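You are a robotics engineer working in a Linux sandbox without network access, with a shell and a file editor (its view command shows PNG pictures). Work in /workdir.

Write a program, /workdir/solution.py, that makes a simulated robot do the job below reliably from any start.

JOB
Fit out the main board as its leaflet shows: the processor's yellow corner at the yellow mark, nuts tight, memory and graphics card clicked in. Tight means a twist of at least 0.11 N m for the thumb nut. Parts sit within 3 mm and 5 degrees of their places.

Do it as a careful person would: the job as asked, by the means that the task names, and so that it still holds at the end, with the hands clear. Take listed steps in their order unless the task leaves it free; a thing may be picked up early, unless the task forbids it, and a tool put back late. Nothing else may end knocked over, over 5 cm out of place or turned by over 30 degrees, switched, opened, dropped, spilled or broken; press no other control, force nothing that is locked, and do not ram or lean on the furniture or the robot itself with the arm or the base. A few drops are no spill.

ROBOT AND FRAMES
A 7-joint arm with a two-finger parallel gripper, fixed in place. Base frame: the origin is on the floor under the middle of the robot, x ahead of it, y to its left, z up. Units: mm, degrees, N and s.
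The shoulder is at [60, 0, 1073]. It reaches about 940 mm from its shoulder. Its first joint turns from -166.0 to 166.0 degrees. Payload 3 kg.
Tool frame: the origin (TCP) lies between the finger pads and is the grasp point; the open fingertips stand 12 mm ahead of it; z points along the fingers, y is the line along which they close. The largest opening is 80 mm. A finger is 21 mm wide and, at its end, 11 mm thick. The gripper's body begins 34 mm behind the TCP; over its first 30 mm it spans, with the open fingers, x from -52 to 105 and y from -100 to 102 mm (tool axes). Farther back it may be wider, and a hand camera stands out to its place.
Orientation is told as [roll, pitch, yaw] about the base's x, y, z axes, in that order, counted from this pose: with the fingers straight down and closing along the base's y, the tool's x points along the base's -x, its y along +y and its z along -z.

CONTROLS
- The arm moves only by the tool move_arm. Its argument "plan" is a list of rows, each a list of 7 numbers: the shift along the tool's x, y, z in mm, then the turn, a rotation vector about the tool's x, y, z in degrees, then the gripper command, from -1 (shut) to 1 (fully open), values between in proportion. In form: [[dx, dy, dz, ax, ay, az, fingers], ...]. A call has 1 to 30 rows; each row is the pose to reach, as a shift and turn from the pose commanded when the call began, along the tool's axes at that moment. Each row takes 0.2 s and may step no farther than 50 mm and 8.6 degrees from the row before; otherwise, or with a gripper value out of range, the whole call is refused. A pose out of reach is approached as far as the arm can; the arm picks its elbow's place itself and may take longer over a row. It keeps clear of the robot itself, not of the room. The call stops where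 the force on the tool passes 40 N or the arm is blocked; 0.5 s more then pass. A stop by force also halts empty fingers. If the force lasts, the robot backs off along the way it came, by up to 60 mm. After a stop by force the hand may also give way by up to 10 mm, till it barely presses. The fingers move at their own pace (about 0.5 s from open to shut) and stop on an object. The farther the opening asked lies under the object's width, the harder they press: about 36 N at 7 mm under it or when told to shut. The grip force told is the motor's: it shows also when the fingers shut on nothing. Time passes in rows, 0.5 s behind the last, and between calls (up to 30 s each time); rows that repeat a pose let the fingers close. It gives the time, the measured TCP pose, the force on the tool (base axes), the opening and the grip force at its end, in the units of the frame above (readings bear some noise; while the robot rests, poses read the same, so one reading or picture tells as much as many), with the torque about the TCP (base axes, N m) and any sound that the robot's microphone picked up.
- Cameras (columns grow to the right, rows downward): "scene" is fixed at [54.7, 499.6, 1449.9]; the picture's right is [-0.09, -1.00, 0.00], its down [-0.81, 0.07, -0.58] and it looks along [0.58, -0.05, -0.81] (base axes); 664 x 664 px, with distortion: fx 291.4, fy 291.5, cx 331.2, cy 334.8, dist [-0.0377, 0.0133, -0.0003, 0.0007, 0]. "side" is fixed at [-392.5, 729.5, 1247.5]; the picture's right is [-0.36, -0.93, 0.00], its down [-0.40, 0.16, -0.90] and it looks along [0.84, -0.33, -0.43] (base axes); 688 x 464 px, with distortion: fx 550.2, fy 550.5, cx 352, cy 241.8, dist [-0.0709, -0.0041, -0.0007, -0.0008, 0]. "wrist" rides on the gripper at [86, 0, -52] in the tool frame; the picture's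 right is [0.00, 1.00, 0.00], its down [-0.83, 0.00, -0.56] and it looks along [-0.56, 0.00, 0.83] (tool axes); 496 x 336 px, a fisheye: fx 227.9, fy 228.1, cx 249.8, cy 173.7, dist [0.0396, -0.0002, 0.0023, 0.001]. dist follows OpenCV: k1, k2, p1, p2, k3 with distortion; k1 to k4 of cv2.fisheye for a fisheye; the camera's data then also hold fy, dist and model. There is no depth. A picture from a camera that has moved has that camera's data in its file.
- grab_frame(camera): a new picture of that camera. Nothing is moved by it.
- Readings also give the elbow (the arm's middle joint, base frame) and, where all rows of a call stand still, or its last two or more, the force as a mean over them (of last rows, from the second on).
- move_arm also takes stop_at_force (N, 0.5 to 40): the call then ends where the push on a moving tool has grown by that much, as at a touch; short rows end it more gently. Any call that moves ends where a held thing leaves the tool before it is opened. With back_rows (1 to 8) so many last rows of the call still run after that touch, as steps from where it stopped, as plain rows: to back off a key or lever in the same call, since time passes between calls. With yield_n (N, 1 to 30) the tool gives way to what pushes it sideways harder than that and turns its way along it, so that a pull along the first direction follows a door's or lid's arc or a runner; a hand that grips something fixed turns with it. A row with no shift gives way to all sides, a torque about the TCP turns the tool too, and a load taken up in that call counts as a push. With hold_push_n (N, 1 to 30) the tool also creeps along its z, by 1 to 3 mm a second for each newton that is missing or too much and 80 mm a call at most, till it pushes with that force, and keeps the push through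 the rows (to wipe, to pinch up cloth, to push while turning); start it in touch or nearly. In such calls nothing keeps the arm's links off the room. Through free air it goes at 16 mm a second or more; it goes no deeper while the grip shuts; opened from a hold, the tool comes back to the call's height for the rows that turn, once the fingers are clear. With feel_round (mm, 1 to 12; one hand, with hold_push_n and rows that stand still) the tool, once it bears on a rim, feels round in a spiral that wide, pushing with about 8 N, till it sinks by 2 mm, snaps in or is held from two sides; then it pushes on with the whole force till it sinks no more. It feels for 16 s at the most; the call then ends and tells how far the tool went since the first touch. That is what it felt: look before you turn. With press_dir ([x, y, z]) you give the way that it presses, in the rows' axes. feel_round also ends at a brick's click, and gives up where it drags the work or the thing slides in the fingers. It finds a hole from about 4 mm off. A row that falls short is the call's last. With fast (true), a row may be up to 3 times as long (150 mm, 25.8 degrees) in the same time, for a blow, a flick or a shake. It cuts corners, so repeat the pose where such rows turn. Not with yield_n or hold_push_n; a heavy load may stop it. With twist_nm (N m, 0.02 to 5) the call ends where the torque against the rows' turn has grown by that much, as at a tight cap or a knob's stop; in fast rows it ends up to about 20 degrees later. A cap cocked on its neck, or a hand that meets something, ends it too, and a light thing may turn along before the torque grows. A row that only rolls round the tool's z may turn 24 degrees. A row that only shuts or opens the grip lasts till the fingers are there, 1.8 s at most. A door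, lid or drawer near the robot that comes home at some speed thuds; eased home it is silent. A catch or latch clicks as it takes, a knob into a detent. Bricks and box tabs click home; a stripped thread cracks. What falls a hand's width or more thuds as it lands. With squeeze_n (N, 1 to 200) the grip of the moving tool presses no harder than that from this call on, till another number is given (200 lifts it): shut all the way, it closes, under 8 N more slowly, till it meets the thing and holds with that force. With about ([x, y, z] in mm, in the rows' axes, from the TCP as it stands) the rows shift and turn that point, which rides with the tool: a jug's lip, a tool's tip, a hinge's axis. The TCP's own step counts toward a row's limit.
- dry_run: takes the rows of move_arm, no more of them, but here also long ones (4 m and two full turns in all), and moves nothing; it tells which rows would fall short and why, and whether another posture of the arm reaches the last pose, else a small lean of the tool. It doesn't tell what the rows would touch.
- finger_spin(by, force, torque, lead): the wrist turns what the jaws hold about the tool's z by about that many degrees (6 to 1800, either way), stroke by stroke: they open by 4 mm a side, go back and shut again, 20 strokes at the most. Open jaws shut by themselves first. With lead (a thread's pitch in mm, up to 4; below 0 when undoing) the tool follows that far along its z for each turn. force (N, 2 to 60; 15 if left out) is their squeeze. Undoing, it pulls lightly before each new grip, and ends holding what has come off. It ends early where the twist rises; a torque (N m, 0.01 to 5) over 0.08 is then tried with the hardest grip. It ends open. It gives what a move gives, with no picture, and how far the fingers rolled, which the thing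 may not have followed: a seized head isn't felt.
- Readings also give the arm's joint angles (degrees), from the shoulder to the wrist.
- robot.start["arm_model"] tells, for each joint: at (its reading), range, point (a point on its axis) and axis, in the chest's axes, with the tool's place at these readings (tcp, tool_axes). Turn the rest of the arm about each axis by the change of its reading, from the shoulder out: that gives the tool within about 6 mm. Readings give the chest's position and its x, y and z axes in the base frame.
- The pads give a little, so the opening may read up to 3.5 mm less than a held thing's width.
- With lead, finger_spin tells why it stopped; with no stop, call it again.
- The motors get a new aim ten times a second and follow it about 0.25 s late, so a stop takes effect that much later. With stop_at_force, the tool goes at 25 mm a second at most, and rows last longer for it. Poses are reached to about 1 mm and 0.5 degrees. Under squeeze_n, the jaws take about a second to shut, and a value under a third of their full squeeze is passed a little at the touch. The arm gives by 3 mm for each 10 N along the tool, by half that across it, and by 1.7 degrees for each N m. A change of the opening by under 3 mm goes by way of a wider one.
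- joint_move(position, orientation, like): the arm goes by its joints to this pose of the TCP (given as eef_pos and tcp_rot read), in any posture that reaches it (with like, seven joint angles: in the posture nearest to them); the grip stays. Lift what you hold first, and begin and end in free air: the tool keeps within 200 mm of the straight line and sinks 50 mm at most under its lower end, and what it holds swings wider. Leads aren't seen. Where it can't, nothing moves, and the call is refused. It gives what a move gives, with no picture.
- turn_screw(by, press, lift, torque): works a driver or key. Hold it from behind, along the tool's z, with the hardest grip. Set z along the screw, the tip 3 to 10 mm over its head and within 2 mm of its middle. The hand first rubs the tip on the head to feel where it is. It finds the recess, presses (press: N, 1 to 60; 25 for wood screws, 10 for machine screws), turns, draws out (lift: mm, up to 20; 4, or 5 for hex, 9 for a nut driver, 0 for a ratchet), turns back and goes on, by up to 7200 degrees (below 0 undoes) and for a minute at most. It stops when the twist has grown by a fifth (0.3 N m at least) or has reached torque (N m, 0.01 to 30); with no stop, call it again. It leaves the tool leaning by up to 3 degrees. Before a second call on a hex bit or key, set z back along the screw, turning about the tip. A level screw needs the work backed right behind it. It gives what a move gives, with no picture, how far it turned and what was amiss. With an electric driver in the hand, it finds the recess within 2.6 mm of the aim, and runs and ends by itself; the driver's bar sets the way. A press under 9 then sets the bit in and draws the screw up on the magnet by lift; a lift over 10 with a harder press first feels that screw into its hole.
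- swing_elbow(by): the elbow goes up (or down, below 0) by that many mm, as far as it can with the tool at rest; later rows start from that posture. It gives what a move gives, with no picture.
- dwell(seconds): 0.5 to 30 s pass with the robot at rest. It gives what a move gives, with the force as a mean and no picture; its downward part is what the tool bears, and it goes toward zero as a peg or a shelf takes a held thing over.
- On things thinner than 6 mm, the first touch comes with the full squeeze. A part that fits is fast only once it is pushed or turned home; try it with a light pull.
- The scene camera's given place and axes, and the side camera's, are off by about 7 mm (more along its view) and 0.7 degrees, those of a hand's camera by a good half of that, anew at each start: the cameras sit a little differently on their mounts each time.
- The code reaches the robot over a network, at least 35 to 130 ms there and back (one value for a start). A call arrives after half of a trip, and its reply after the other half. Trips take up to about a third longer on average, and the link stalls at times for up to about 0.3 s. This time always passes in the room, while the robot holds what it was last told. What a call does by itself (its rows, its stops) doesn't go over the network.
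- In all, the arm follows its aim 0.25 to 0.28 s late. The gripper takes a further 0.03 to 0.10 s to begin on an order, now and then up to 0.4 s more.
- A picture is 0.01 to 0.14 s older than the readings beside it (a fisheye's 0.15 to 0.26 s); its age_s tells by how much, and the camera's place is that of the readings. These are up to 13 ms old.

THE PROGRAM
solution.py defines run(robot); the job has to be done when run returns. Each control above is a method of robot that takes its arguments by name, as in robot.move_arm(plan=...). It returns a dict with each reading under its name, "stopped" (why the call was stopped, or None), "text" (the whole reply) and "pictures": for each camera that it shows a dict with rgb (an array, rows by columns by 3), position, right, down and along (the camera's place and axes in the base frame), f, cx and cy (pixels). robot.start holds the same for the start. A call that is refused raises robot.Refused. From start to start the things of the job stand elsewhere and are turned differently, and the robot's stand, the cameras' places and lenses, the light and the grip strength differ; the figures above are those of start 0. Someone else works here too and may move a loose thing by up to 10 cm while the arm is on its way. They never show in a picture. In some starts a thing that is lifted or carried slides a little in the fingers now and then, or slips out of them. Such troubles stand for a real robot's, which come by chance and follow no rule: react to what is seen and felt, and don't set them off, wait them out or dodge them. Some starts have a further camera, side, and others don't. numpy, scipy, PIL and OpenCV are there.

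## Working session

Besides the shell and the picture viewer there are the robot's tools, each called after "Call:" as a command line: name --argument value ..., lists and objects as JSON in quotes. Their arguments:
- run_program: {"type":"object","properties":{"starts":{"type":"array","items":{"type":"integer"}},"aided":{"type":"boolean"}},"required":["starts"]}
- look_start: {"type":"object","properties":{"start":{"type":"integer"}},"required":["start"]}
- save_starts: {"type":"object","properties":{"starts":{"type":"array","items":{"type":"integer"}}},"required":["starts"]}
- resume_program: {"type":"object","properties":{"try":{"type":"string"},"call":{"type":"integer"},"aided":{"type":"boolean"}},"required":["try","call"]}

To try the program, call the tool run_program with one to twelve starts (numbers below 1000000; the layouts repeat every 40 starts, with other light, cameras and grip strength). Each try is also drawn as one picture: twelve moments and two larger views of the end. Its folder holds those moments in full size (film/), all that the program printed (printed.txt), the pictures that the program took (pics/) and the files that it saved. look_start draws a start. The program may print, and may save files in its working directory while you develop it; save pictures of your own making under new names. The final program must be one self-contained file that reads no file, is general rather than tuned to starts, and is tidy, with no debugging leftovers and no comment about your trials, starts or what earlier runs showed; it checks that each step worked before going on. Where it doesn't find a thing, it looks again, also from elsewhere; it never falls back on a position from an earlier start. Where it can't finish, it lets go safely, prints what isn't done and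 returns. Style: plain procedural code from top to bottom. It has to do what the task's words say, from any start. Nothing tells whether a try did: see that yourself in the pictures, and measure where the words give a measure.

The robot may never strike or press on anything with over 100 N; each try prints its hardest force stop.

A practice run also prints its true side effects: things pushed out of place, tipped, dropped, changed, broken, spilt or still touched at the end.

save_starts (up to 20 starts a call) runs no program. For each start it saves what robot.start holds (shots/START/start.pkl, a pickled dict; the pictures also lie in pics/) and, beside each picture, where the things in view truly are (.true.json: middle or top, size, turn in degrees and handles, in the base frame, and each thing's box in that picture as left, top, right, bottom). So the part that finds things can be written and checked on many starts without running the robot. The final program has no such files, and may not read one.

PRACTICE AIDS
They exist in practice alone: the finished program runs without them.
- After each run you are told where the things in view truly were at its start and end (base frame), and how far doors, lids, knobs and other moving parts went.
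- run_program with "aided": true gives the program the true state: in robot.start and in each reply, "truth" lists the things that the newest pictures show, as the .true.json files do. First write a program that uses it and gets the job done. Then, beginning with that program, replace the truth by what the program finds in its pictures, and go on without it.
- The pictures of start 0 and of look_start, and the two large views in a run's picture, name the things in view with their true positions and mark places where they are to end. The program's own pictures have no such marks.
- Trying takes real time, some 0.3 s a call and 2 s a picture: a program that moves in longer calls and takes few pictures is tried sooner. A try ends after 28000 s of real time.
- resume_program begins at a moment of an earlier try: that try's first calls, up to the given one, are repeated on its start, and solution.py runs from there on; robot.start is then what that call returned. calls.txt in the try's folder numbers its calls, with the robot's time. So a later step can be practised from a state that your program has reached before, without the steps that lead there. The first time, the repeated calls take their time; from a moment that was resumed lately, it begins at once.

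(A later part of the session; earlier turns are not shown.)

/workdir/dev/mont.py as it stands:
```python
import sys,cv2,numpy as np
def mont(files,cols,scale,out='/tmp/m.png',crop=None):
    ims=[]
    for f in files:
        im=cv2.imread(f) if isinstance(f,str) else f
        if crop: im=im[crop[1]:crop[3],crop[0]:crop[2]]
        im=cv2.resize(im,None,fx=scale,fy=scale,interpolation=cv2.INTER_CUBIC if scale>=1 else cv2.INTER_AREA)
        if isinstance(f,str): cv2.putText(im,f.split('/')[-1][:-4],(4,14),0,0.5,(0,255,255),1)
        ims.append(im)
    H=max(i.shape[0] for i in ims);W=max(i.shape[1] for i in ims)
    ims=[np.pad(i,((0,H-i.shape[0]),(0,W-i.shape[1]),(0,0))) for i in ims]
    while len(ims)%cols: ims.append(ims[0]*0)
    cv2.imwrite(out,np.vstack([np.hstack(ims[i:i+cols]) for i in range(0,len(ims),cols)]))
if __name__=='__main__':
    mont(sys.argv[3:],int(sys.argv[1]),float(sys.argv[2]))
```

View /tmp/m.png

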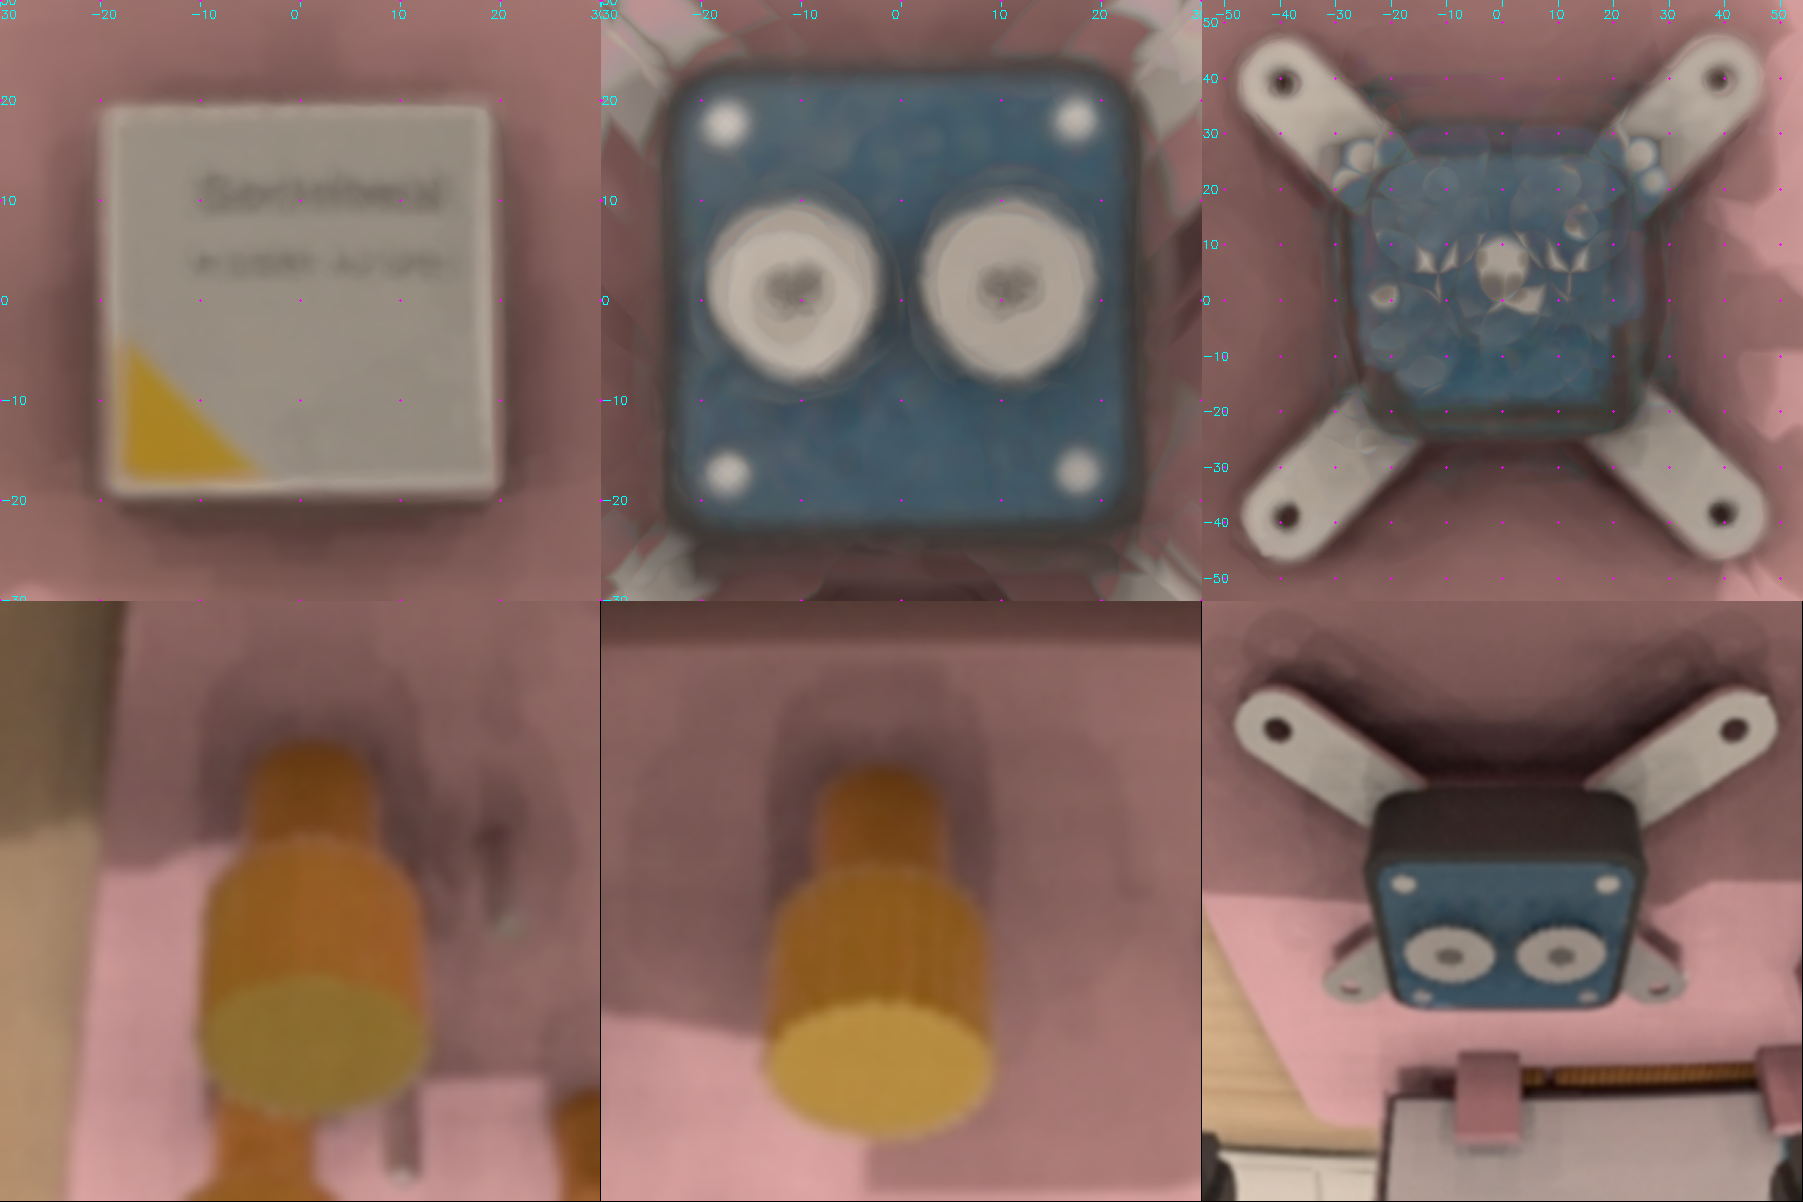

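```bash
cd /workdir && ls -R . | grep -v '^shots' | head -80 && cat build.sh
```

```text
.:
__pycache__
build.sh
dev
pics
runs
solution.py
src
start0
tab.py

./__pycache__:
solution.cpython-313.pyc

./dev:
ba.py
base.py
cal.py
env.py
geo.py
lib.py
mont.py
startcrop.py
t_views.py
tail_common.py

./pics:

./runs:
003_start0
004_start38
005_start0
006_start38
007_start0
008_start0
009_start0
010_start33

./runs/003_start0:
calls.txt
film
film.png
pics
printed.txt
solution.py

./runs/003_start0/film:
00_0s.png
01_0s.png
02_5s.png
03_5s.png
04_5s.png
05_11s.png
06_11s.png
07_17s.png
08_17s.png
09_17s.png
10_22s.png
11_22s.png

./runs/003_start0/pics:
000_scene.json
000_scene.png
000_side.json
000_side.png
000_wrist.json
000_wrist.png
002_wrist.json
002_wrist.png
004_wrist.json
004_wrist.png
007_wrist.json
007_wrist.png
009_wrist.json
009_wrist.png
011_wrist.json
011_wrist.png
013_wrist.json
013_wrist.png
#!/bin/bash
# build.sh [tail files...]
cd /workdir; cat src/*.py "$@" > solution.py; python3 -m py_compile solution.py
```

```bash
cd /workdir && cat src/*.py
```

```text
import cv2
import numpy as np
from scipy.spatial.transform import Rotation

UP = np.array([0.0, 0.0, 1.0])
DOWNWARD = np.diag([-1.0, 1.0, -1.0, 1.0])  # the tool with tcp_rot = [0, 0, 0]


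# ---------------------------------------------------------------- frames (4 x 4 matrices, mm and degrees)

def frame(at=(0, 0, 0), turn=(0, 0, 0)):
    """A frame from a place and a rotation vector."""
    result = np.eye(4)
    result[:3, :3] = Rotation.from_rotvec(np.array(turn, float), degrees=True).as_matrix()
    result[:3, 3] = at
    return result


def shift(x=0.0, y=0.0, z=0.0):
    return frame((x, y, z))


def spin(x=0.0, y=0.0, z=0.0):
    return frame(turn=(x, y, z))


def inverse(pose):
    return np.linalg.inv(pose)


def carry(pose, points):
    """Points given in a frame, told in the frame's parent."""
    return np.asarray(points, float) @ pose[:3, :3].T + pose[:3, 3]


def turn_of(pose):
    return Rotation.from_matrix(pose[:3, :3]).as_rotvec(degrees=True)


def yaw_of(pose):
    return np.degrees(np.arctan2(-pose[0, 1], pose[1, 1]))


def tilt_of(pose):
    return np.degrees(np.arccos(np.clip(pose[2, 2], -1, 1)))


def wrap(angle):
    return (angle + 180.0) % 360.0 - 180.0


def unit(vectors):
    vectors = np.asarray(vectors, float)
    return vectors / np.maximum(np.linalg.norm(vectors, axis=-1, keepdims=True), 1e-9)


def gap(first, second):
    """Distance and angle between two frames."""
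    step = inverse(first) @ second
    return np.linalg.norm(step[:3, 3]), np.linalg.norm(turn_of(step))


# ---------------------------------------------------------------- pictures

def make_view(picture, tool=None, width=80.0):
    """A picture with its lens and its frame; a wrist picture also keeps the tool's frame and the opening."""
    told = np.eye(4)
    told[:3, :3] = Rotation.from_matrix(np.array([picture[k] for k in ("right", "down", "along")]).T).as_matrix()
    told[:3, 3] = picture["position"]
    image = cv2.GaussianBlur(np.asarray(picture["rgb"], np.float32), (0, 0), 0.6)
    return {"image": image, "told": told, "tool": tool, "width": width,
            "focus": np.array([picture["f"], picture.get("fy", picture["f"])]),
            "middle": np.array([picture["cx"], picture["cy"]]),
            "dist": np.array(picture.get("dist", np.zeros(5)), float), "fisheye": picture.get("model") == "fisheye"}


def camera_of(view):
    return view["told"] if view["tool"] is None else view["tool"] @ state["mount"]


def to_pixels(view, local):
    """Pixels of points given in the camera's frame."""
    k = view["dist"]
    if view["fisheye"]:
        radius = np.maximum(np.hypot(local[..., 0], local[..., 1]), 1e-9)
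        angle = np.arctan2(radius, local[..., 2])
        a2 = angle ** 2
        flat = local[..., :2] * (angle * (1 + a2 * (k[0] + a2 * (k[1] + a2 * (k[2] + a2 * k[3])))) / radius)[..., None]
    else:
        x, y = np.moveaxis(local[..., :2] / np.maximum(local[..., 2:], 1e-3), -1, 0)
        r2 = np.minimum(x * x + y * y, 4.0)
        gain = 1 + r2 * (k[0] + r2 * (k[1] + r2 * k[4]))
        flat = np.stack([x * gain + 2 * k[2] * x * y + k[3] * (r2 + 2 * x * x),
                         y * gain + 2 * k[3] * x * y + k[2] * (r2 + 2 * y * y)], -1)
    return flat * view["focus"] + view["middle"]


def project(view, points):
    return to_pixels(view, carry(inverse(camera_of(view)), points))


def colours_at(view, pixels):
    flat = pixels.reshape(-1, 2).astype(np.float32)
    padded = np.resize(flat, (len(flat) // 1000 + 1, 1000, 2))
    colours = cv2.remap(view["image"], padded, None, cv2.INTER_LINEAR, borderMode=cv2.BORDER_REPLICATE)
    return colours.reshape(-1, 3)[:len(flat)].reshape(*pixels.shape[:-1], 3)


def hidden_by(eye, points, boxes):
    """Which points lie behind one of the boxes (low and high corners), seen from the eye."""
    rays = points - eye
    rays = np.where(np.abs(rays) < 1e-9, 1e-9, rays)
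    hidden = np.zeros(points.shape[:-1], bool)
    for low, high in boxes:
        near, far = (np.array(low) - eye) / rays, (np.array(high) - eye) / rays
        enter, leave = np.minimum(near, far).max(-1), np.maximum(near, far).min(-1)
        hidden |= (enter < leave) & (enter < 1) & (leave > 0)
    return hidden


def finger_boxes(width, margin=0.0):
    """The fingers in the tool frame, at this opening."""
    boxes = []
    for inner, outer, top, tip in ((0, 12, -11, 12), (4, 20, -22, -8), (10, 27, -36, -18)):
        for side in (-1, 1):
            low, high = sorted((side * (width / 2 + inner), side * (width / 2 + outer)))
            boxes.append((np.array([-10.5, low, top]) - margin, np.array([10.5, high, tip]) + margin))
    return boxes


def in_sight(view, points):
    """Which points fall inside the picture and are not behind the hand."""
    camera = camera_of(view)
    local = carry(inverse(camera), points)
    pixels = to_pixels(view, local)
    size = np.array(view["image"].shape[1::-1])
    seen = (local[..., 2] > 5) & (pixels > 3).all(-1) & (pixels < size - 4).all(-1)
    if view["tool"] is not None:
        to_tool = inverse(view["tool"])
        seen &= np.linalg.norm(pixels - view["middle"], axis=-1) < 0.49 * size[0]
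        boxes = finger_boxes(view["width"], 1.5) + [((-26, -102, -105), (26, 102, -32))]
        seen &= ~hidden_by(carry(to_tool, camera[:3, 3]), carry(to_tool, points), boxes)
    return seen


# ---------------------------------------------------------------- outlines, and fitting them to pictures
# An outline is a table with a row for each edge point: its place, the edge's direction, the direction
# into the face, the face's normal, and the mix of red, green and blue that is higher inside than outside.

def edge(start, end, normal, mix, step=2.0, margin=0.8):
    """A straight edge with its face on the left, seen against the normal."""
    start, end = np.array(start, float), np.array(end, float)
    length = np.linalg.norm(end - start)
    along = (end - start) / length
    count = max(1, round((length - 2 * margin) / step))
    places = start + np.outer(margin + (np.arange(count) + 0.5) / count * (length - 2 * margin), along)
    return np.c_[places, np.tile(np.r_[along, np.cross(normal, along), normal, mix], (count, 1))]


def polygon(corners, z, mix, step=2.0):
    """A level face; the corners run counterclockwise."""
    return np.vstack([edge((*a, z), (*b, z), UP, mix, step) for a, b in zip(corners, [*corners[1:], corners[0]])])


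def rectangle(x0, x1, y0, y1, z, mix, step=2.0):
    return polygon([(x0, y0), (x1, y0), (x1, y1), (x0, y1)], z, mix, step)


def disc(x, y, z, radius, mix, count=12):
    angle = np.arange(count) * 2 * np.pi / count
    out = np.c_[np.cos(angle), np.sin(angle), np.zeros(count)]
    return np.c_[out * radius + (x, y, z), np.cross(UP, out), -out, np.tile(np.r_[UP, mix], (count, 1))]


def placed(pose, outline):
    """An outline moved by a frame."""
    turned = (outline[:, 3:12].reshape(-1, 3, 3) @ pose[:3, :3].T).reshape(-1, 9)
    return np.c_[carry(pose, outline[:, :3]), turned, outline[:, 12:]]


def match_edges(view, outline, pose, reach):
    """For each edge point in sight: the nearest fitting edge in the picture, within reach pixels."""
    eye = carry(inverse(pose), camera_of(view)[:3, 3])
    rows = outline(eye) if callable(outline) else outline
    rows = rows[(unit(eye - rows[:, :3]) * rows[:, 9:12]).sum(1) > 0.12]
    rows = rows[in_sight(view, carry(pose, rows[:, :3]))]
    pixels, ahead, inside = (project(view, carry(pose, rows[:, :3] + d))
                             for d in (0, 0.2 * rows[:, 3:6], 0.2 * rows[:, 6:9]))
    along = unit(ahead - pixels)
    across = along[:, ::-1] * (1, -1)
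    across *= np.sign((across * (inside - pixels)).sum(1, keepdims=True))
    steps = np.arange(-reach - 1, reach + 1.01, 0.5)
    line = pixels[:, None] + steps[:, None] * across[:, None]
    colours = sum(colours_at(view, line + k * along[:, None]) for k in (-0.7, 0.7)) / 2
    level = (colours * rows[:, None, 12:15]).sum(2)
    rise = level[:, 3:] - level[:, :-3]
    steps = (steps[3:] + steps[:-3]) / 2
    left, peak, right = rise[:, :-2], rise[:, 1:-1], rise[:, 2:]
    merit = np.where((peak >= left) & (peak > right), peak, 0) * np.exp(-0.5 * (steps[1:-1] / reach) ** 2)
    best = np.arange(len(rows)), merit.argmax(1)
    left, peak, right = left[best], peak[best], right[best]
    offset = steps[1:-1][best[1]] + 0.25 * (right - left) / np.maximum(2 * peak - left - right, 1e-3)
    weight = np.clip((peak / (colours.mean((1, 2)) + 30) - 0.025) / 0.08, 0, 1) * (merit[best] > 0)
    return {"rows": rows, "across": across, "goal": pixels + np.clip(offset, -reach, reach)[:, None] * across,
            "weight": weight}


def misses(views, matches, pose, mount):
    """How many pixels each edge point lies off its match."""
    return np.concatenate([
        ((to_pixels(view, carry(inverse(view["tool"] @ mount) @ pose, match["rows"][:, :3])) - match["goal"])
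         * match["across"]).sum(1) for view, match in zip(views, matches)])


def fit(outline, guess, views, slack, reaches=(6, 4, 3, 2, 2), mount_slack=(0,) * 6):
    """Moves the outline from the guess till it lies on the wrist pictures' edges.

    slack tells how far the guess may be off along and about its own axes; mount_slack does so for the camera's
    mount, which is then corrected too. Returns the pose and the share of the edge points that were found.
    """
    spread = np.array([*slack, *mount_slack], float)
    free = np.flatnonzero(spread)
    values, mount = np.zeros(12), state["mount"]

    def frames(v):
        return guess @ frame(v[:3], v[3:6]), mount @ frame(v[6:9], v[9:])

    for reach in reaches:
        matches = [match_edges(view, outline, frames(values)[0], reach) for view in views]
        weight = np.concatenate([match["weight"] for match in matches])
        if len(weight) < 6:
            return guess, 0.0
        miss = misses(views, matches, *frames(values))
        slope = np.array([misses(views, matches, *frames(values + 0.01 * np.eye(12)[i])) - miss
                          for i in free]).T / 0.01
        step, prior = np.zeros(len(free)), 1 / spread[free] ** 2
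        for scale in reach * np.array([0.6, 0.4, 0.25, 0.2, 0.2]):
            trust = weight / (1 + ((miss + slope @ step) / scale) ** 2) ** 2
            step = -np.linalg.solve(slope.T @ (slope * trust[:, None]) + np.diag(prior),
                                    slope.T @ (trust * miss) + prior * values[free])
        values[free] += step
        pose, state["mount"] = frames(values)
    return pose, float(np.mean(weight * np.exp(-0.5 * ((miss + slope @ step) / 0.7) ** 2)))


def search(outline, poses, view, probe, keep=5):
    """The poses at which the outline best parts inside from outside, probe mm either way of its edges."""
    eye = carry(inverse(poses[len(poses) // 2]), camera_of(view)[:3, 3])
    rows = outline(eye) if callable(outline) else outline
    rows = rows[np.linspace(0, len(rows) - 1, min(len(rows), 110)).astype(int)]
    probes = np.stack([rows[:, :3] + probe * rows[:, 6:9], rows[:, :3] - probe * rows[:, 6:9]]).reshape(-1, 3)
    probes = np.c_[probes, np.ones(len(probes))].astype(np.float32)
    to_camera = (inverse(camera_of(view)) @ poses)[:, :3].astype(np.float32)
    merits = []
    for chunk in np.array_split(to_camera, len(poses) // 2000 + 1):
        colours = colours_at(view, to_pixels(view, probes @ chunk.transpose(0, 2, 1)))
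        inside, outside = colours[:, :len(rows)], colours[:, len(rows):]
        contrast = ((inside - outside) * rows[:, 12:15]).sum(2) / ((inside + outside).mean(2) / 2 + 30)
        merits.append(np.clip(contrast / 0.2, -0.5, 1).mean(1))
    chosen = []
    for index in np.argsort(-np.concatenate(merits))[:300]:
        if len(chosen) < keep and all(np.greater(gap(poses[index], other), (2.5 * probe, 12)).any() for other in chosen):
            chosen.append(poses[index])
    return chosen


def level_poses(middle, span, step, yaws, base=np.eye(4)):
    """Frames on a level grid round a place, at each of the yaws."""
    offsets = np.arange(-span, span + 0.01, step)
    places = np.array([(middle[0] + x, middle[1] + y, middle[2]) for x in offsets for y in offsets])
    poses = np.tile(np.array([spin(z=yaw) @ base for yaw in yaws]), (len(places), 1, 1))
    poses[:, :3, 3] += np.repeat(places, len(yaws), axis=0)
    return poses


def best_fit(outline, guesses, views, slack, reaches=(6, 4, 3, 2, 2)):
    return max((fit(outline, guess, views, slack, reaches) for guess in guesses), key=lambda found: found[1])


def plan_picture(view, middle, span, step):
    """The level plane round a place as the view shows it: the grid's points and their colours, black if unseen."""
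    offsets = np.arange(-span, span + 0.01, step)
    points = np.stack([*np.meshgrid(offsets, offsets, indexing="ij"), np.zeros((len(offsets),) * 2)], -1) + middle
    return points, colours_at(view, project(view, points)) * in_sight(view, points)[..., None]


def tint(colours, mix):
    """How strongly the colours hold a mix, whatever their brightness."""
    return colours @ np.array(mix, np.float32) / (colours.mean(-1) + 15)


def patches(view, middle, span, mix, least, size, count=3):
    """Middles of the patches, about size mm wide, whose tint passes the least; the fullest first."""
    step = max(size / 24, span / 250)
    points, colours = plan_picture(view, middle, span, step)
    mask = (tint(colours, mix) > least).astype(np.float32)
    fill = cv2.GaussianBlur(mask, (0, 0), size / step / 3, borderType=cv2.BORDER_CONSTANT)
    found = []
    while len(found) < count and fill.max() > 0.15:
        found.append(points[np.unravel_index(fill.argmax(), fill.shape)])
        fill[np.linalg.norm(points - found[-1], axis=-1) < size] = 0
    return found


# ---------------------------------------------------------------- the things' shapes (mm)

BRIGHT, DARK = (0.4, 0.3, 0.3), (-0.4, -0.3, -0.3)
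NOT_GREEN, GREEN = (1, 0, 0), (-0.7, 1, -0.3)
YELLOW, RED, BLUE, PINK = (0.6, 0.4, -1), (1, -0.7, -0.3), (-1, 0.3, 0.7), (0.9, -1.5, 0.6)

TABLE_Z = 740.0

# Main board: origin in the middle of its green face, x toward the port block, y toward the graphics slot.
BOARD_HEIGHT = 27.0
SOCKET = shift(0, -24, 3.1)
STUDS = [(-39, -63), (39, 15), (39, -63), (-39, 15)]
SLOTS_X = (-69, 69)


def board_outline():
    guide = np.vstack([edge((23.75, 12, 6), (23.75, 23.75, 6), UP, NOT_GREEN),
                       edge((23.75, 23.75, 6), (12, 23.75, 6), UP, NOT_GREEN),
                       edge((20.1, 20.1, 6), (20.1, 12, 6), UP, BRIGHT),
                       edge((12, 20.1, 6), (20.1, 20.1, 6), UP, BRIGHT)])
    return np.vstack([
        polygon([(-34.8, -48.6), (-24.5, -58.9), (-24.5, -48.6)], 0.5, YELLOW),
        disc(0, 36, 4, 10, NOT_GREEN, 24),
        rectangle(-37.3, 61.4, 61.3, 70.7, 10.45, NOT_GREEN, 4),
        rectangle(-50.2, 50.2, -89.4, -86.6, 11.1, BRIGHT, 8),
        *[placed(shift(0, -24) @ spin(z=yaw), guide) for yaw in (0, 90, 180, 270)],
        *[disc(x, -80.9, 5.65, 2.9, BRIGHT, 6) for x in range(-27, 28, 9)],
        *[disc(x, y, 10.85, 5.6, NOT_GREEN) for x, y in STUDS],
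        *[disc(x, y, 1.6, 2.7, YELLOW, 6) for x in (-96, 96) for y in (-96, 96)],
        *[rectangle(x - 4.6, x + 4.6, -97.1, -87.5, 12.9, RED) for x in SLOTS_X],
        *[rectangle(x - 4.6, x + 4.6, 39.5, 49.2, 13.2, NOT_GREEN) for x in SLOTS_X]])


BOARD = board_outline()


# ---------------------------------------------------------------- moving the arm

SHOULDER = np.array([60.0, 0.0, 1073.0])
STRETCH = 700.0  # farthest place of the wrist from the shoulder that is used
TRAVEL_Z = 930.0

state = {}


class Trouble(Exception):
    """A step did not work."""


def note(reply):
    """Keeps a reply's readings."""
    pose = np.eye(4)
    pose[:3, :3] = Rotation.from_euler("xyz", reply["tcp_rot"], degrees=True).as_matrix() @ DOWNWARD[:3, :3]
    pose[:3, 3] = reply["eef_pos"]
    state.update(reply=reply, tool=pose, width=reply["width"])
    return reply


def begin(robot):
    note(robot.start)
    told = make_view(robot.start["pictures"]["wrist"])["told"]
    state.update(robot=robot, aim=state["tool"], fingers=state["width"] / 40 - 1, mount=inverse(state["tool"]) @ told)


def send(poses, **options):
    """One call of move_arm through these poses. Tells whether it ran to its end."""
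    steps = [inverse(state["aim"]) @ pose for pose in poses]
    plan = [[*map(float, step[:3, 3]), *map(float, turn_of(step)), float(state["fingers"])] for step in steps]
    reply = note(state["robot"].move_arm(plan=plan, **options))
    ended = reply["stopped"] is None and "out of reach" not in reply["text"]
    state["aim"] = poses[-1] if ended else state["tool"]
    return ended


def bearing(place):
    """The direction from the shoulder to a place."""
    return np.degrees(np.arctan2(place[1] - SHOULDER[1], place[0] - SHOULDER[0]))


def wrist_roll(pose):
    """The last joint's angle at a pose, about; of the two ways round, the one nearer the joint's middle."""
    return wrap(bearing(pose[:3, 3]) - yaw_of(pose) + 45) - 45


def overreach(pose):
    """By how much a tool pose lies beyond the arm's stretch; below 0 within it."""
    flange = carry(pose, (0, 0, -207)) - SHOULDER
    along = flange @ pose[:3, 2]
    return np.hypot(along, np.linalg.norm(flange - along * pose[:3, 2]) - 88) - STRETCH


def move(goal, step=45.0, rest=0, **options):
    """Takes the tool straight to a pose, rolling the way that the wrist allows. Tells whether it got there."""
    start = state["aim"]
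    roll = wrap(yaw_of(goal) - yaw_of(start))
    expected = state["reply"]["joint angles"][6] + wrap(bearing(goal[:3, 3]) - bearing(start[:3, 3])) - roll
    if abs(roll) > 25:
        roll += 360 * round((expected - wrist_roll(goal)) / 360)
    lean = turn_of(inverse(spin(z=roll) @ start) @ goal)
    way = goal[:3, 3] - start[:3, 3]
    count = max(1, int(np.ceil(max(np.linalg.norm(way) / step, (abs(roll) + np.linalg.norm(lean)) / 8.3))))
    poses = []
    for share in np.arange(1, count + 1) / count:
        poses.append(spin(z=roll * share) @ start @ frame(turn=lean * share))
        poses[-1][:3, 3] = start[:3, 3] + way * share
    poses += [goal] * rest
    return all(send(poses[first:first + 20], **options) for first in range(0, len(poses), 20))


def go(goal, **options):
    """A move through free air."""
    if not move(goal, **options):
        raise Trouble("the arm was stopped on its way")


def raised(pose, height):
    return shift(z=height) @ pose


def at_height(pose, z):
    return raised(pose, z - pose[2, 3])


def travel(goal, height=TRAVEL_Z, **options):
    """Up, across above everything on the table, and down to the goal."""
    here = state["aim"]
    if here[2, 3] < height - 1:
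        go(at_height(here, height))
    if goal[2, 3] < height - 1:
        go(at_height(goal, height))
    go(goal, **options)


def settle(goal, within=0.4):
    """Brings the tool exactly to a nearby pose: small strokes work the joints' friction off."""
    if gap(state["aim"], goal)[0] > 40 or gap(state["aim"], goal)[1] > 8:
        go(goal)
    for _ in range(4):
        if not send([raised(goal, 0.2 * (row % 2)) for row in range(7)]):
            raise Trouble("the arm was stopped on its way")
        error = state["tool"][:3, 3] - goal[:3, 3]
        turn_error = turn_of(inverse(goal) @ state["tool"])
        if np.linalg.norm(error[:2]) < within and np.linalg.norm(turn_error) < 0.4:
            return
        state["aim"] = shift(*(0.6 * error)) @ state["aim"] @ frame(turn=0.6 * turn_error)


def set_fingers(opening, **options):
    """Opens or shuts the fingers to so many mm."""
    state["fingers"] = float(np.clip(opening / 40 - 1, -1, 1))
    send([state["aim"]] * 2, **options)


def snap():
    """A wrist picture; the tool must have come to rest."""
    picture = state["robot"].grab_frame(camera="wrist")["pictures"]["wrist"]
    return make_view(picture, state["tool"], state["width"])


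def viewpoint(target, distance, yaw, dip):
    """The tool pose at which the camera looks at a target along a yaw, dip degrees below level."""
    camera_dip = np.degrees(np.arcsin(state["mount"][2, 2]))
    pose = spin(z=yaw) @ spin(y=dip - camera_dip) @ DOWNWARD
    pose[:3, 3] = np.array(target) - carry(pose @ state["mount"], (0, 0, distance))
    return pose


def within_reach(pose):
    """The pose, drawn level toward the shoulder as far as the arm's stretch asks."""
    while overreach(pose) > 0:
        pose = shift(*(5 * unit((SHOULDER - pose[:3, 3]) * (1, 1, 0)))) @ pose
    return pose


def look(target, distance, yaw, dip, lowest=TRAVEL_Z - 40):
    """Goes to a viewpoint, no lower than the lowest, and takes a picture."""
    pose = viewpoint(target, distance, yaw, dip)
    pose = within_reach(at_height(pose, max(pose[2, 3], lowest)))
    travel(pose, max(min(pose[2, 3], state["aim"][2, 3]), TRAVEL_Z - 40), rest=2)
    return snap()


# ---------------------------------------------------------------- finding the things

def rough_places(mix, least, size, z):
    """Where a large coloured thing may lie: first by the fixed camera, then by sweeping the wrist camera."""
    middle = np.array([SHOULDER[0] + 300, 0, z])
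    scene = make_view(state["robot"].grab_frame(camera="scene")["pictures"]["scene"])
    near = [place for place in patches(scene, middle, 950, mix, least, size)
            if 250 < np.linalg.norm((place - SHOULDER)[:2]) < 950]
    yield from near[:2]
    for yaw in (45, 0, 90, -45):
        spot = carry(shift(*SHOULDER[:2]) @ spin(z=yaw), (620, 0, z))
        yield from patches(look(spot, 400, yaw, 75), spot, 350, mix, least, size, 1)


def spot_board(view, near):
    """The board's pose in one picture, and the share of its outline that shows there."""
    found = None, 0.0
    for place in patches(view, near, 230, GREEN, 0.15, 170, 1):
        for span, step in ((24, 4), (65, 5)):
            if found[1] < 0.5:
                guesses = search(BOARD, level_poses(place, span, step, range(0, 360, 3)), view, 2.5)
                found = best_fit(BOARD, guesses, [view], (8, 8, 8, 0, 0, 5))
    return found


def find_board():
    """Finds the main board from above."""
    for place in rough_places(GREEN, 0.15, 170, TABLE_Z + BOARD_HEIGHT):
        for yaw in (0, 40):
            view = look(place, 290, bearing(place) + yaw, 80)
            pose, share = spot_board(view, place)
            if share > 0.4:
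                return pose, view
    raise Trouble("the main board was not found")


def calibrate():
    """Finds the board and, by seeing it from all sides, the camera's true place on the hand."""
    told = state["mount"]
    for _ in range(3):
        board, view = find_board()
        views = [view] + [look(board[:3, 3], distance, bearing(board[:3, 3]) + yaw, dip)
                          for yaw, distance, dip in ((-70, 200, 58), (0, 220, 40), (75, 200, 62), (150, 200, 72))]
        board, _ = fit(BOARD, board, views, (8, 8, 8, 0, 0, 2), (14, 11, 8, 6, 4, 3, 2, 2), (5, 5, 5, 1, 1, 1))
        if min(fit(BOARD, board, [view], (0.2, 0.2, 0.2, 0, 0, 0), (2,))[1] for view in views) > 0.45:
            state["board"] = board
            return
        state["mount"] = told
    raise Trouble("the camera could not be calibrated on the main board")
```

```bash
cd /workdir && cat dev/env.py dev/tail_common.py dev/t_views.py tab.py
```

```text
import sys,pickle,time,glob,warnings; sys.path.insert(0,'/workdir/dev'); warnings.simplefilter('ignore')
for f in sorted(glob.glob('/workdir/src/*.py')): exec(compile(open(f).read(),f,'exec'))
from mont import mont
from lib import grid
np.set_printoptions(suppress=True,precision=2,linewidth=200)
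def load(run):
    L=pickle.load(open(glob.glob(f'/workdir/runs/{run}*/log.pkl')[0],'rb'))
    for v in L['views']: v['image']=v['image'].astype(np.float32)
    state.update(L['state']); return L,L['views']
def P(T): return "(%.2f %.2f %.2f | yaw %.2f tilt %.2f)" % (*T[:3, 3], yaw_of(T), tilt_of(T))
def gam(im): return (255*(np.clip(im,0,255)/255)**0.75*1.1).clip(0,255).astype(np.uint8)[...,::-1].copy()
def ortho(vs,T,hx,hy,res,step=10):
    X,Y=np.meshgrid(np.arange(-hx,hx+1e-6,res),np.arange(hy,-hy-1e-6,-res))
    Q=carry(T,np.stack([X,Y,0*X],-1))
    A=np.array([np.where(in_sight(v,Q)[...,None],colours_at(v,project(v,Q)),np.nan) for v in vs])
    return grid(gam(np.nan_to_num(np.nanmedian(A,axis=0))),hx,hy,res,step)
def overlay(v,items,scale=3,pad=25,full=False):
    im=cv2.resize(gam(v['image']),None,fx=scale,fy=scale,interpolation=cv2.INTER_CUBIC); allp=[]
    for o,T in items:
        eye=carry(inverse(T),camera_of(v)[:3,3]); r=o(eye) if callable(o) else o
        r=r[(unit(eye-r[:,:3])*r[:,9:12]).sum(1)>.12]; r=r[in_sight(v,carry(T,r[:,:3]))]
        u=(project(v,carry(T,r[:,:3]))+.5)*scale-.5; allp.append(u)
        for q in u: cv2.circle(im,tuple(int(round(x*8)) for x in q),9,(255,0,255),-1,cv2.LINE_AA,3)
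    u=np.vstack(allp) if allp else []
    if len(u) and not full:
        a=np.maximum(u.min(0)-pad*scale,0).astype(int); b=(u.max(0)+pad*scale).astype(int); im=im[a[1]:b[1],a[0]:b[0]]
    return im
def refine(build,par,T,vs,slack,reach=(4,3,2,2,2),fixed=(),pslack=2.0,quiet=False):
    """joint fit of shape parameters (dict) and pose"""
    from scipy.optimize import least_squares
    keys=[k for k in par if k not in fixed]; fr=np.flatnonzero(slack)
    for rr in reach:
        ms=[];eyes=[]
        for v in vs:
            eye=carry(inverse(T),camera_of(v)[:3,3]); o=build(par); o=o(eye) if callable(o) else o
            ms.append(match_edges(v,np.c_[o,np.arange(len(o))],T,rr)); eyes.append(eye)
        w=np.concatenate([m['weight'] for m in ms]); n0=[len(o)]
        def f(x):
            d=np.zeros(6); d[fr]=x[:len(fr)]; p=dict(par); p.update({k:par[k]+x[len(fr)+i] for i,k in enumerate(keys)})
            o=build(p); mm=[dict(m,rows=(o(e) if callable(o) else o)[m['rows'][:,15].astype(int)]) for m,e in zip(ms,eyes)]
            return misses(vs,mm,T@frame(d[:3],d[3:]),state['mount']),p,T@frame(d[:3],d[3:])
        n=len(fr)+len(keys); r=f(np.zeros(n))[0]
        def col(e):
            try: return (f(e*.002)[0]-r)/.002
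            except IndexError: return -(f(-e*.002)[0]-r)/.002
        J=np.array([col(e) for e in np.eye(n)]).T; s=np.zeros(n)
        for sc in rr*np.array([.6,.4,.25,.2,.2]):
            t=w/(1+((r+J@s)/sc)**2)**2; H=J.T@(J*t[:,None])+np.diag(np.r_[1/np.array(slack,float)[fr]**2,np.full(len(keys),pslack**-2)]); s=-np.linalg.solve(H,J.T@(t*r))
        par={**par,**{k:par[k]+s[len(fr)+i] for i,k in enumerate(keys)}}; d=np.zeros(6); d[fr]=s[:len(fr)]; T=T@frame(d[:3],d[3:])
    sd=np.sqrt(np.diag(np.linalg.inv(H)))*.5; e=r+J@s
    if not quiet: print(P(T),'share %.2f'%np.mean(w*np.exp(-.5*(e/.7)**2)),' '.join(f'{k}={par[k]:.2f}({sd[len(fr)+i]:.2f})' for i,k in enumerate(keys)))
    return par,T


# ======== development hooks
import pickle, time, traceback
LOG = {"views": []}
_snap = snap
def snap():
    v = _snap()
    import inspect
    v["tag"] = "/".join(f.function for f in inspect.stack()[1:4][::-1]); v["n"] = len(LOG["views"]); v["time"] = state["reply"]["time"]
    LOG["views"].append(dict(v, image=v["image"].astype(np.float16), mount=state["mount"], board=state.get("board")))
    return v
def dump():
    LOG["state"] = {k: v for k, v in state.items() if k not in ("robot", "reply")}
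    pickle.dump(LOG, open("log.pkl", "wb"))
def P(T):
    return "(%.1f %.1f %.1f | yaw %.1f tilt %.1f)" % (*T[:3, 3], yaw_of(T), tilt_of(T))
def brief(t=""):
    r = state["reply"]
    skip = ('stopped','text','time','eef_pos','tcp_rot','contact_force','mean force','moment','width','gripper_force','joint angles','elbow','chest position','chest axes','pictures','truth',"joints allow a turn about the tool's z of",'arm_model')
    print(t, "t", r["time"], r["eef_pos"], r["tcp_rot"], "F", r.get("mean force", r["contact_force"]), "M", r["moment"], "w", r["width"], r["gripper_force"], "|", (r["stopped"] or "")[:110], {k: str(v)[:200] for k, v in r.items() if k not in skip} or "")
def truth(name):
    out = {}
    for cam in ("scene", "side"):
        for t in state["robot"].grab_frame(camera=cam)["truth"]:
            if t["name"] == name: out[tuple(t["centre"])] = shift(*t["centre"]) @ spin(z=t["yaw"])
    return list(out.values())
def run(robot):
    begin(robot)
    T={n:truth(n) for n in("processor","water block","thumb nut","memory stick","graphics card")}
    calibrate(); print(P(state["board"]),state["mount"][:3,3]); LOG["T"]=T
    def L(name,t,d,yaw,dip,low):
        look(t,d,yaw,dip,low); LOG["views"][-1]["tag"]=name
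    G=T["graphics card"][0]; a=yaw_of(G)+90
    Pp=T["processor"][0]
    for yaw in(-60,0,70): L("mat",carry(Pp,(-59,90,-11)),300,a+yaw,75,900)
    for yaw in(-90,-30,30,90): L("cpu",Pp[:3,3],120,a+yaw,52,800)
    for yaw in(-80,0,80): L("nut",T["thumb nut"][0][:3,3],110,a+yaw,42,800)
    W=T["water block"][0]
    L("block",W[:3,3],135,a,55,835); L("block",W[:3,3],135,a,40,835)
    for yaw in(-80,-40,40,80,140): L("block",W[:3,3],165,a+yaw,62,880)
    M=(T["memory stick"][0][:3,3]+T["memory stick"][1][:3,3])/2
    L("mem",M,135,a,55,835); L("mem",M,150,a,35,835)
    for yaw in(-90,-45,45,90,170): L("mem",M,175,a+yaw,48,878)
    for yaw,x,y,z,dip in((0,0,0,0,35),(0,60,0,-20,35),(0,-60,0,-20,35),(50,50,0,0,35),(-50,-50,0,0,35),(90,60,0,20,40),(-90,-60,0,20,40),(0,0,0,56,65),(90,0,0,56,65),(-90,0,0,56,65),(140,0,0,30,55)):
        L("card",carry(G,(x,y,z)),170,a+yaw,dip,885)
    dump()
import json,pickle,glob,numpy as np
for i in range(40):
    s=pickle.load(open(f'shots/{i}/start.pkl','rb'))
    th={}
    for c in ('scene','wrist','side'):
        try: t=json.load(open(f'shots/{i}/pics/000_{c}.true.json'))['things']
        except: continue
        for x in t:
            if x['name'] in('main board','processor','water block','thumb nut','memory stick','graphics card'):
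                th[(x['name'],tuple(x['centre']))]=x
    f=lambda n:' '.join('(%d,%d,%d|%d,t%d)'%(*x['centre'],x['yaw'],x['tilt']) for k,x in th.items() if k[0]==n)
    print(i,list(s['pictures']),'eef',s['eef_pos'],s['tcp_rot'],'sh',s['chest position'],'cam',s['pictures']['scene']['position'],s['pictures']['scene']['f'],s['pictures']['wrist']['f'])
    print('   B',f('main board'),'P',f('processor'),'W',f('water block'),'G',f('graphics card'),'M',f('memory stick'))
    print('   N',f('thumb nut'))
```

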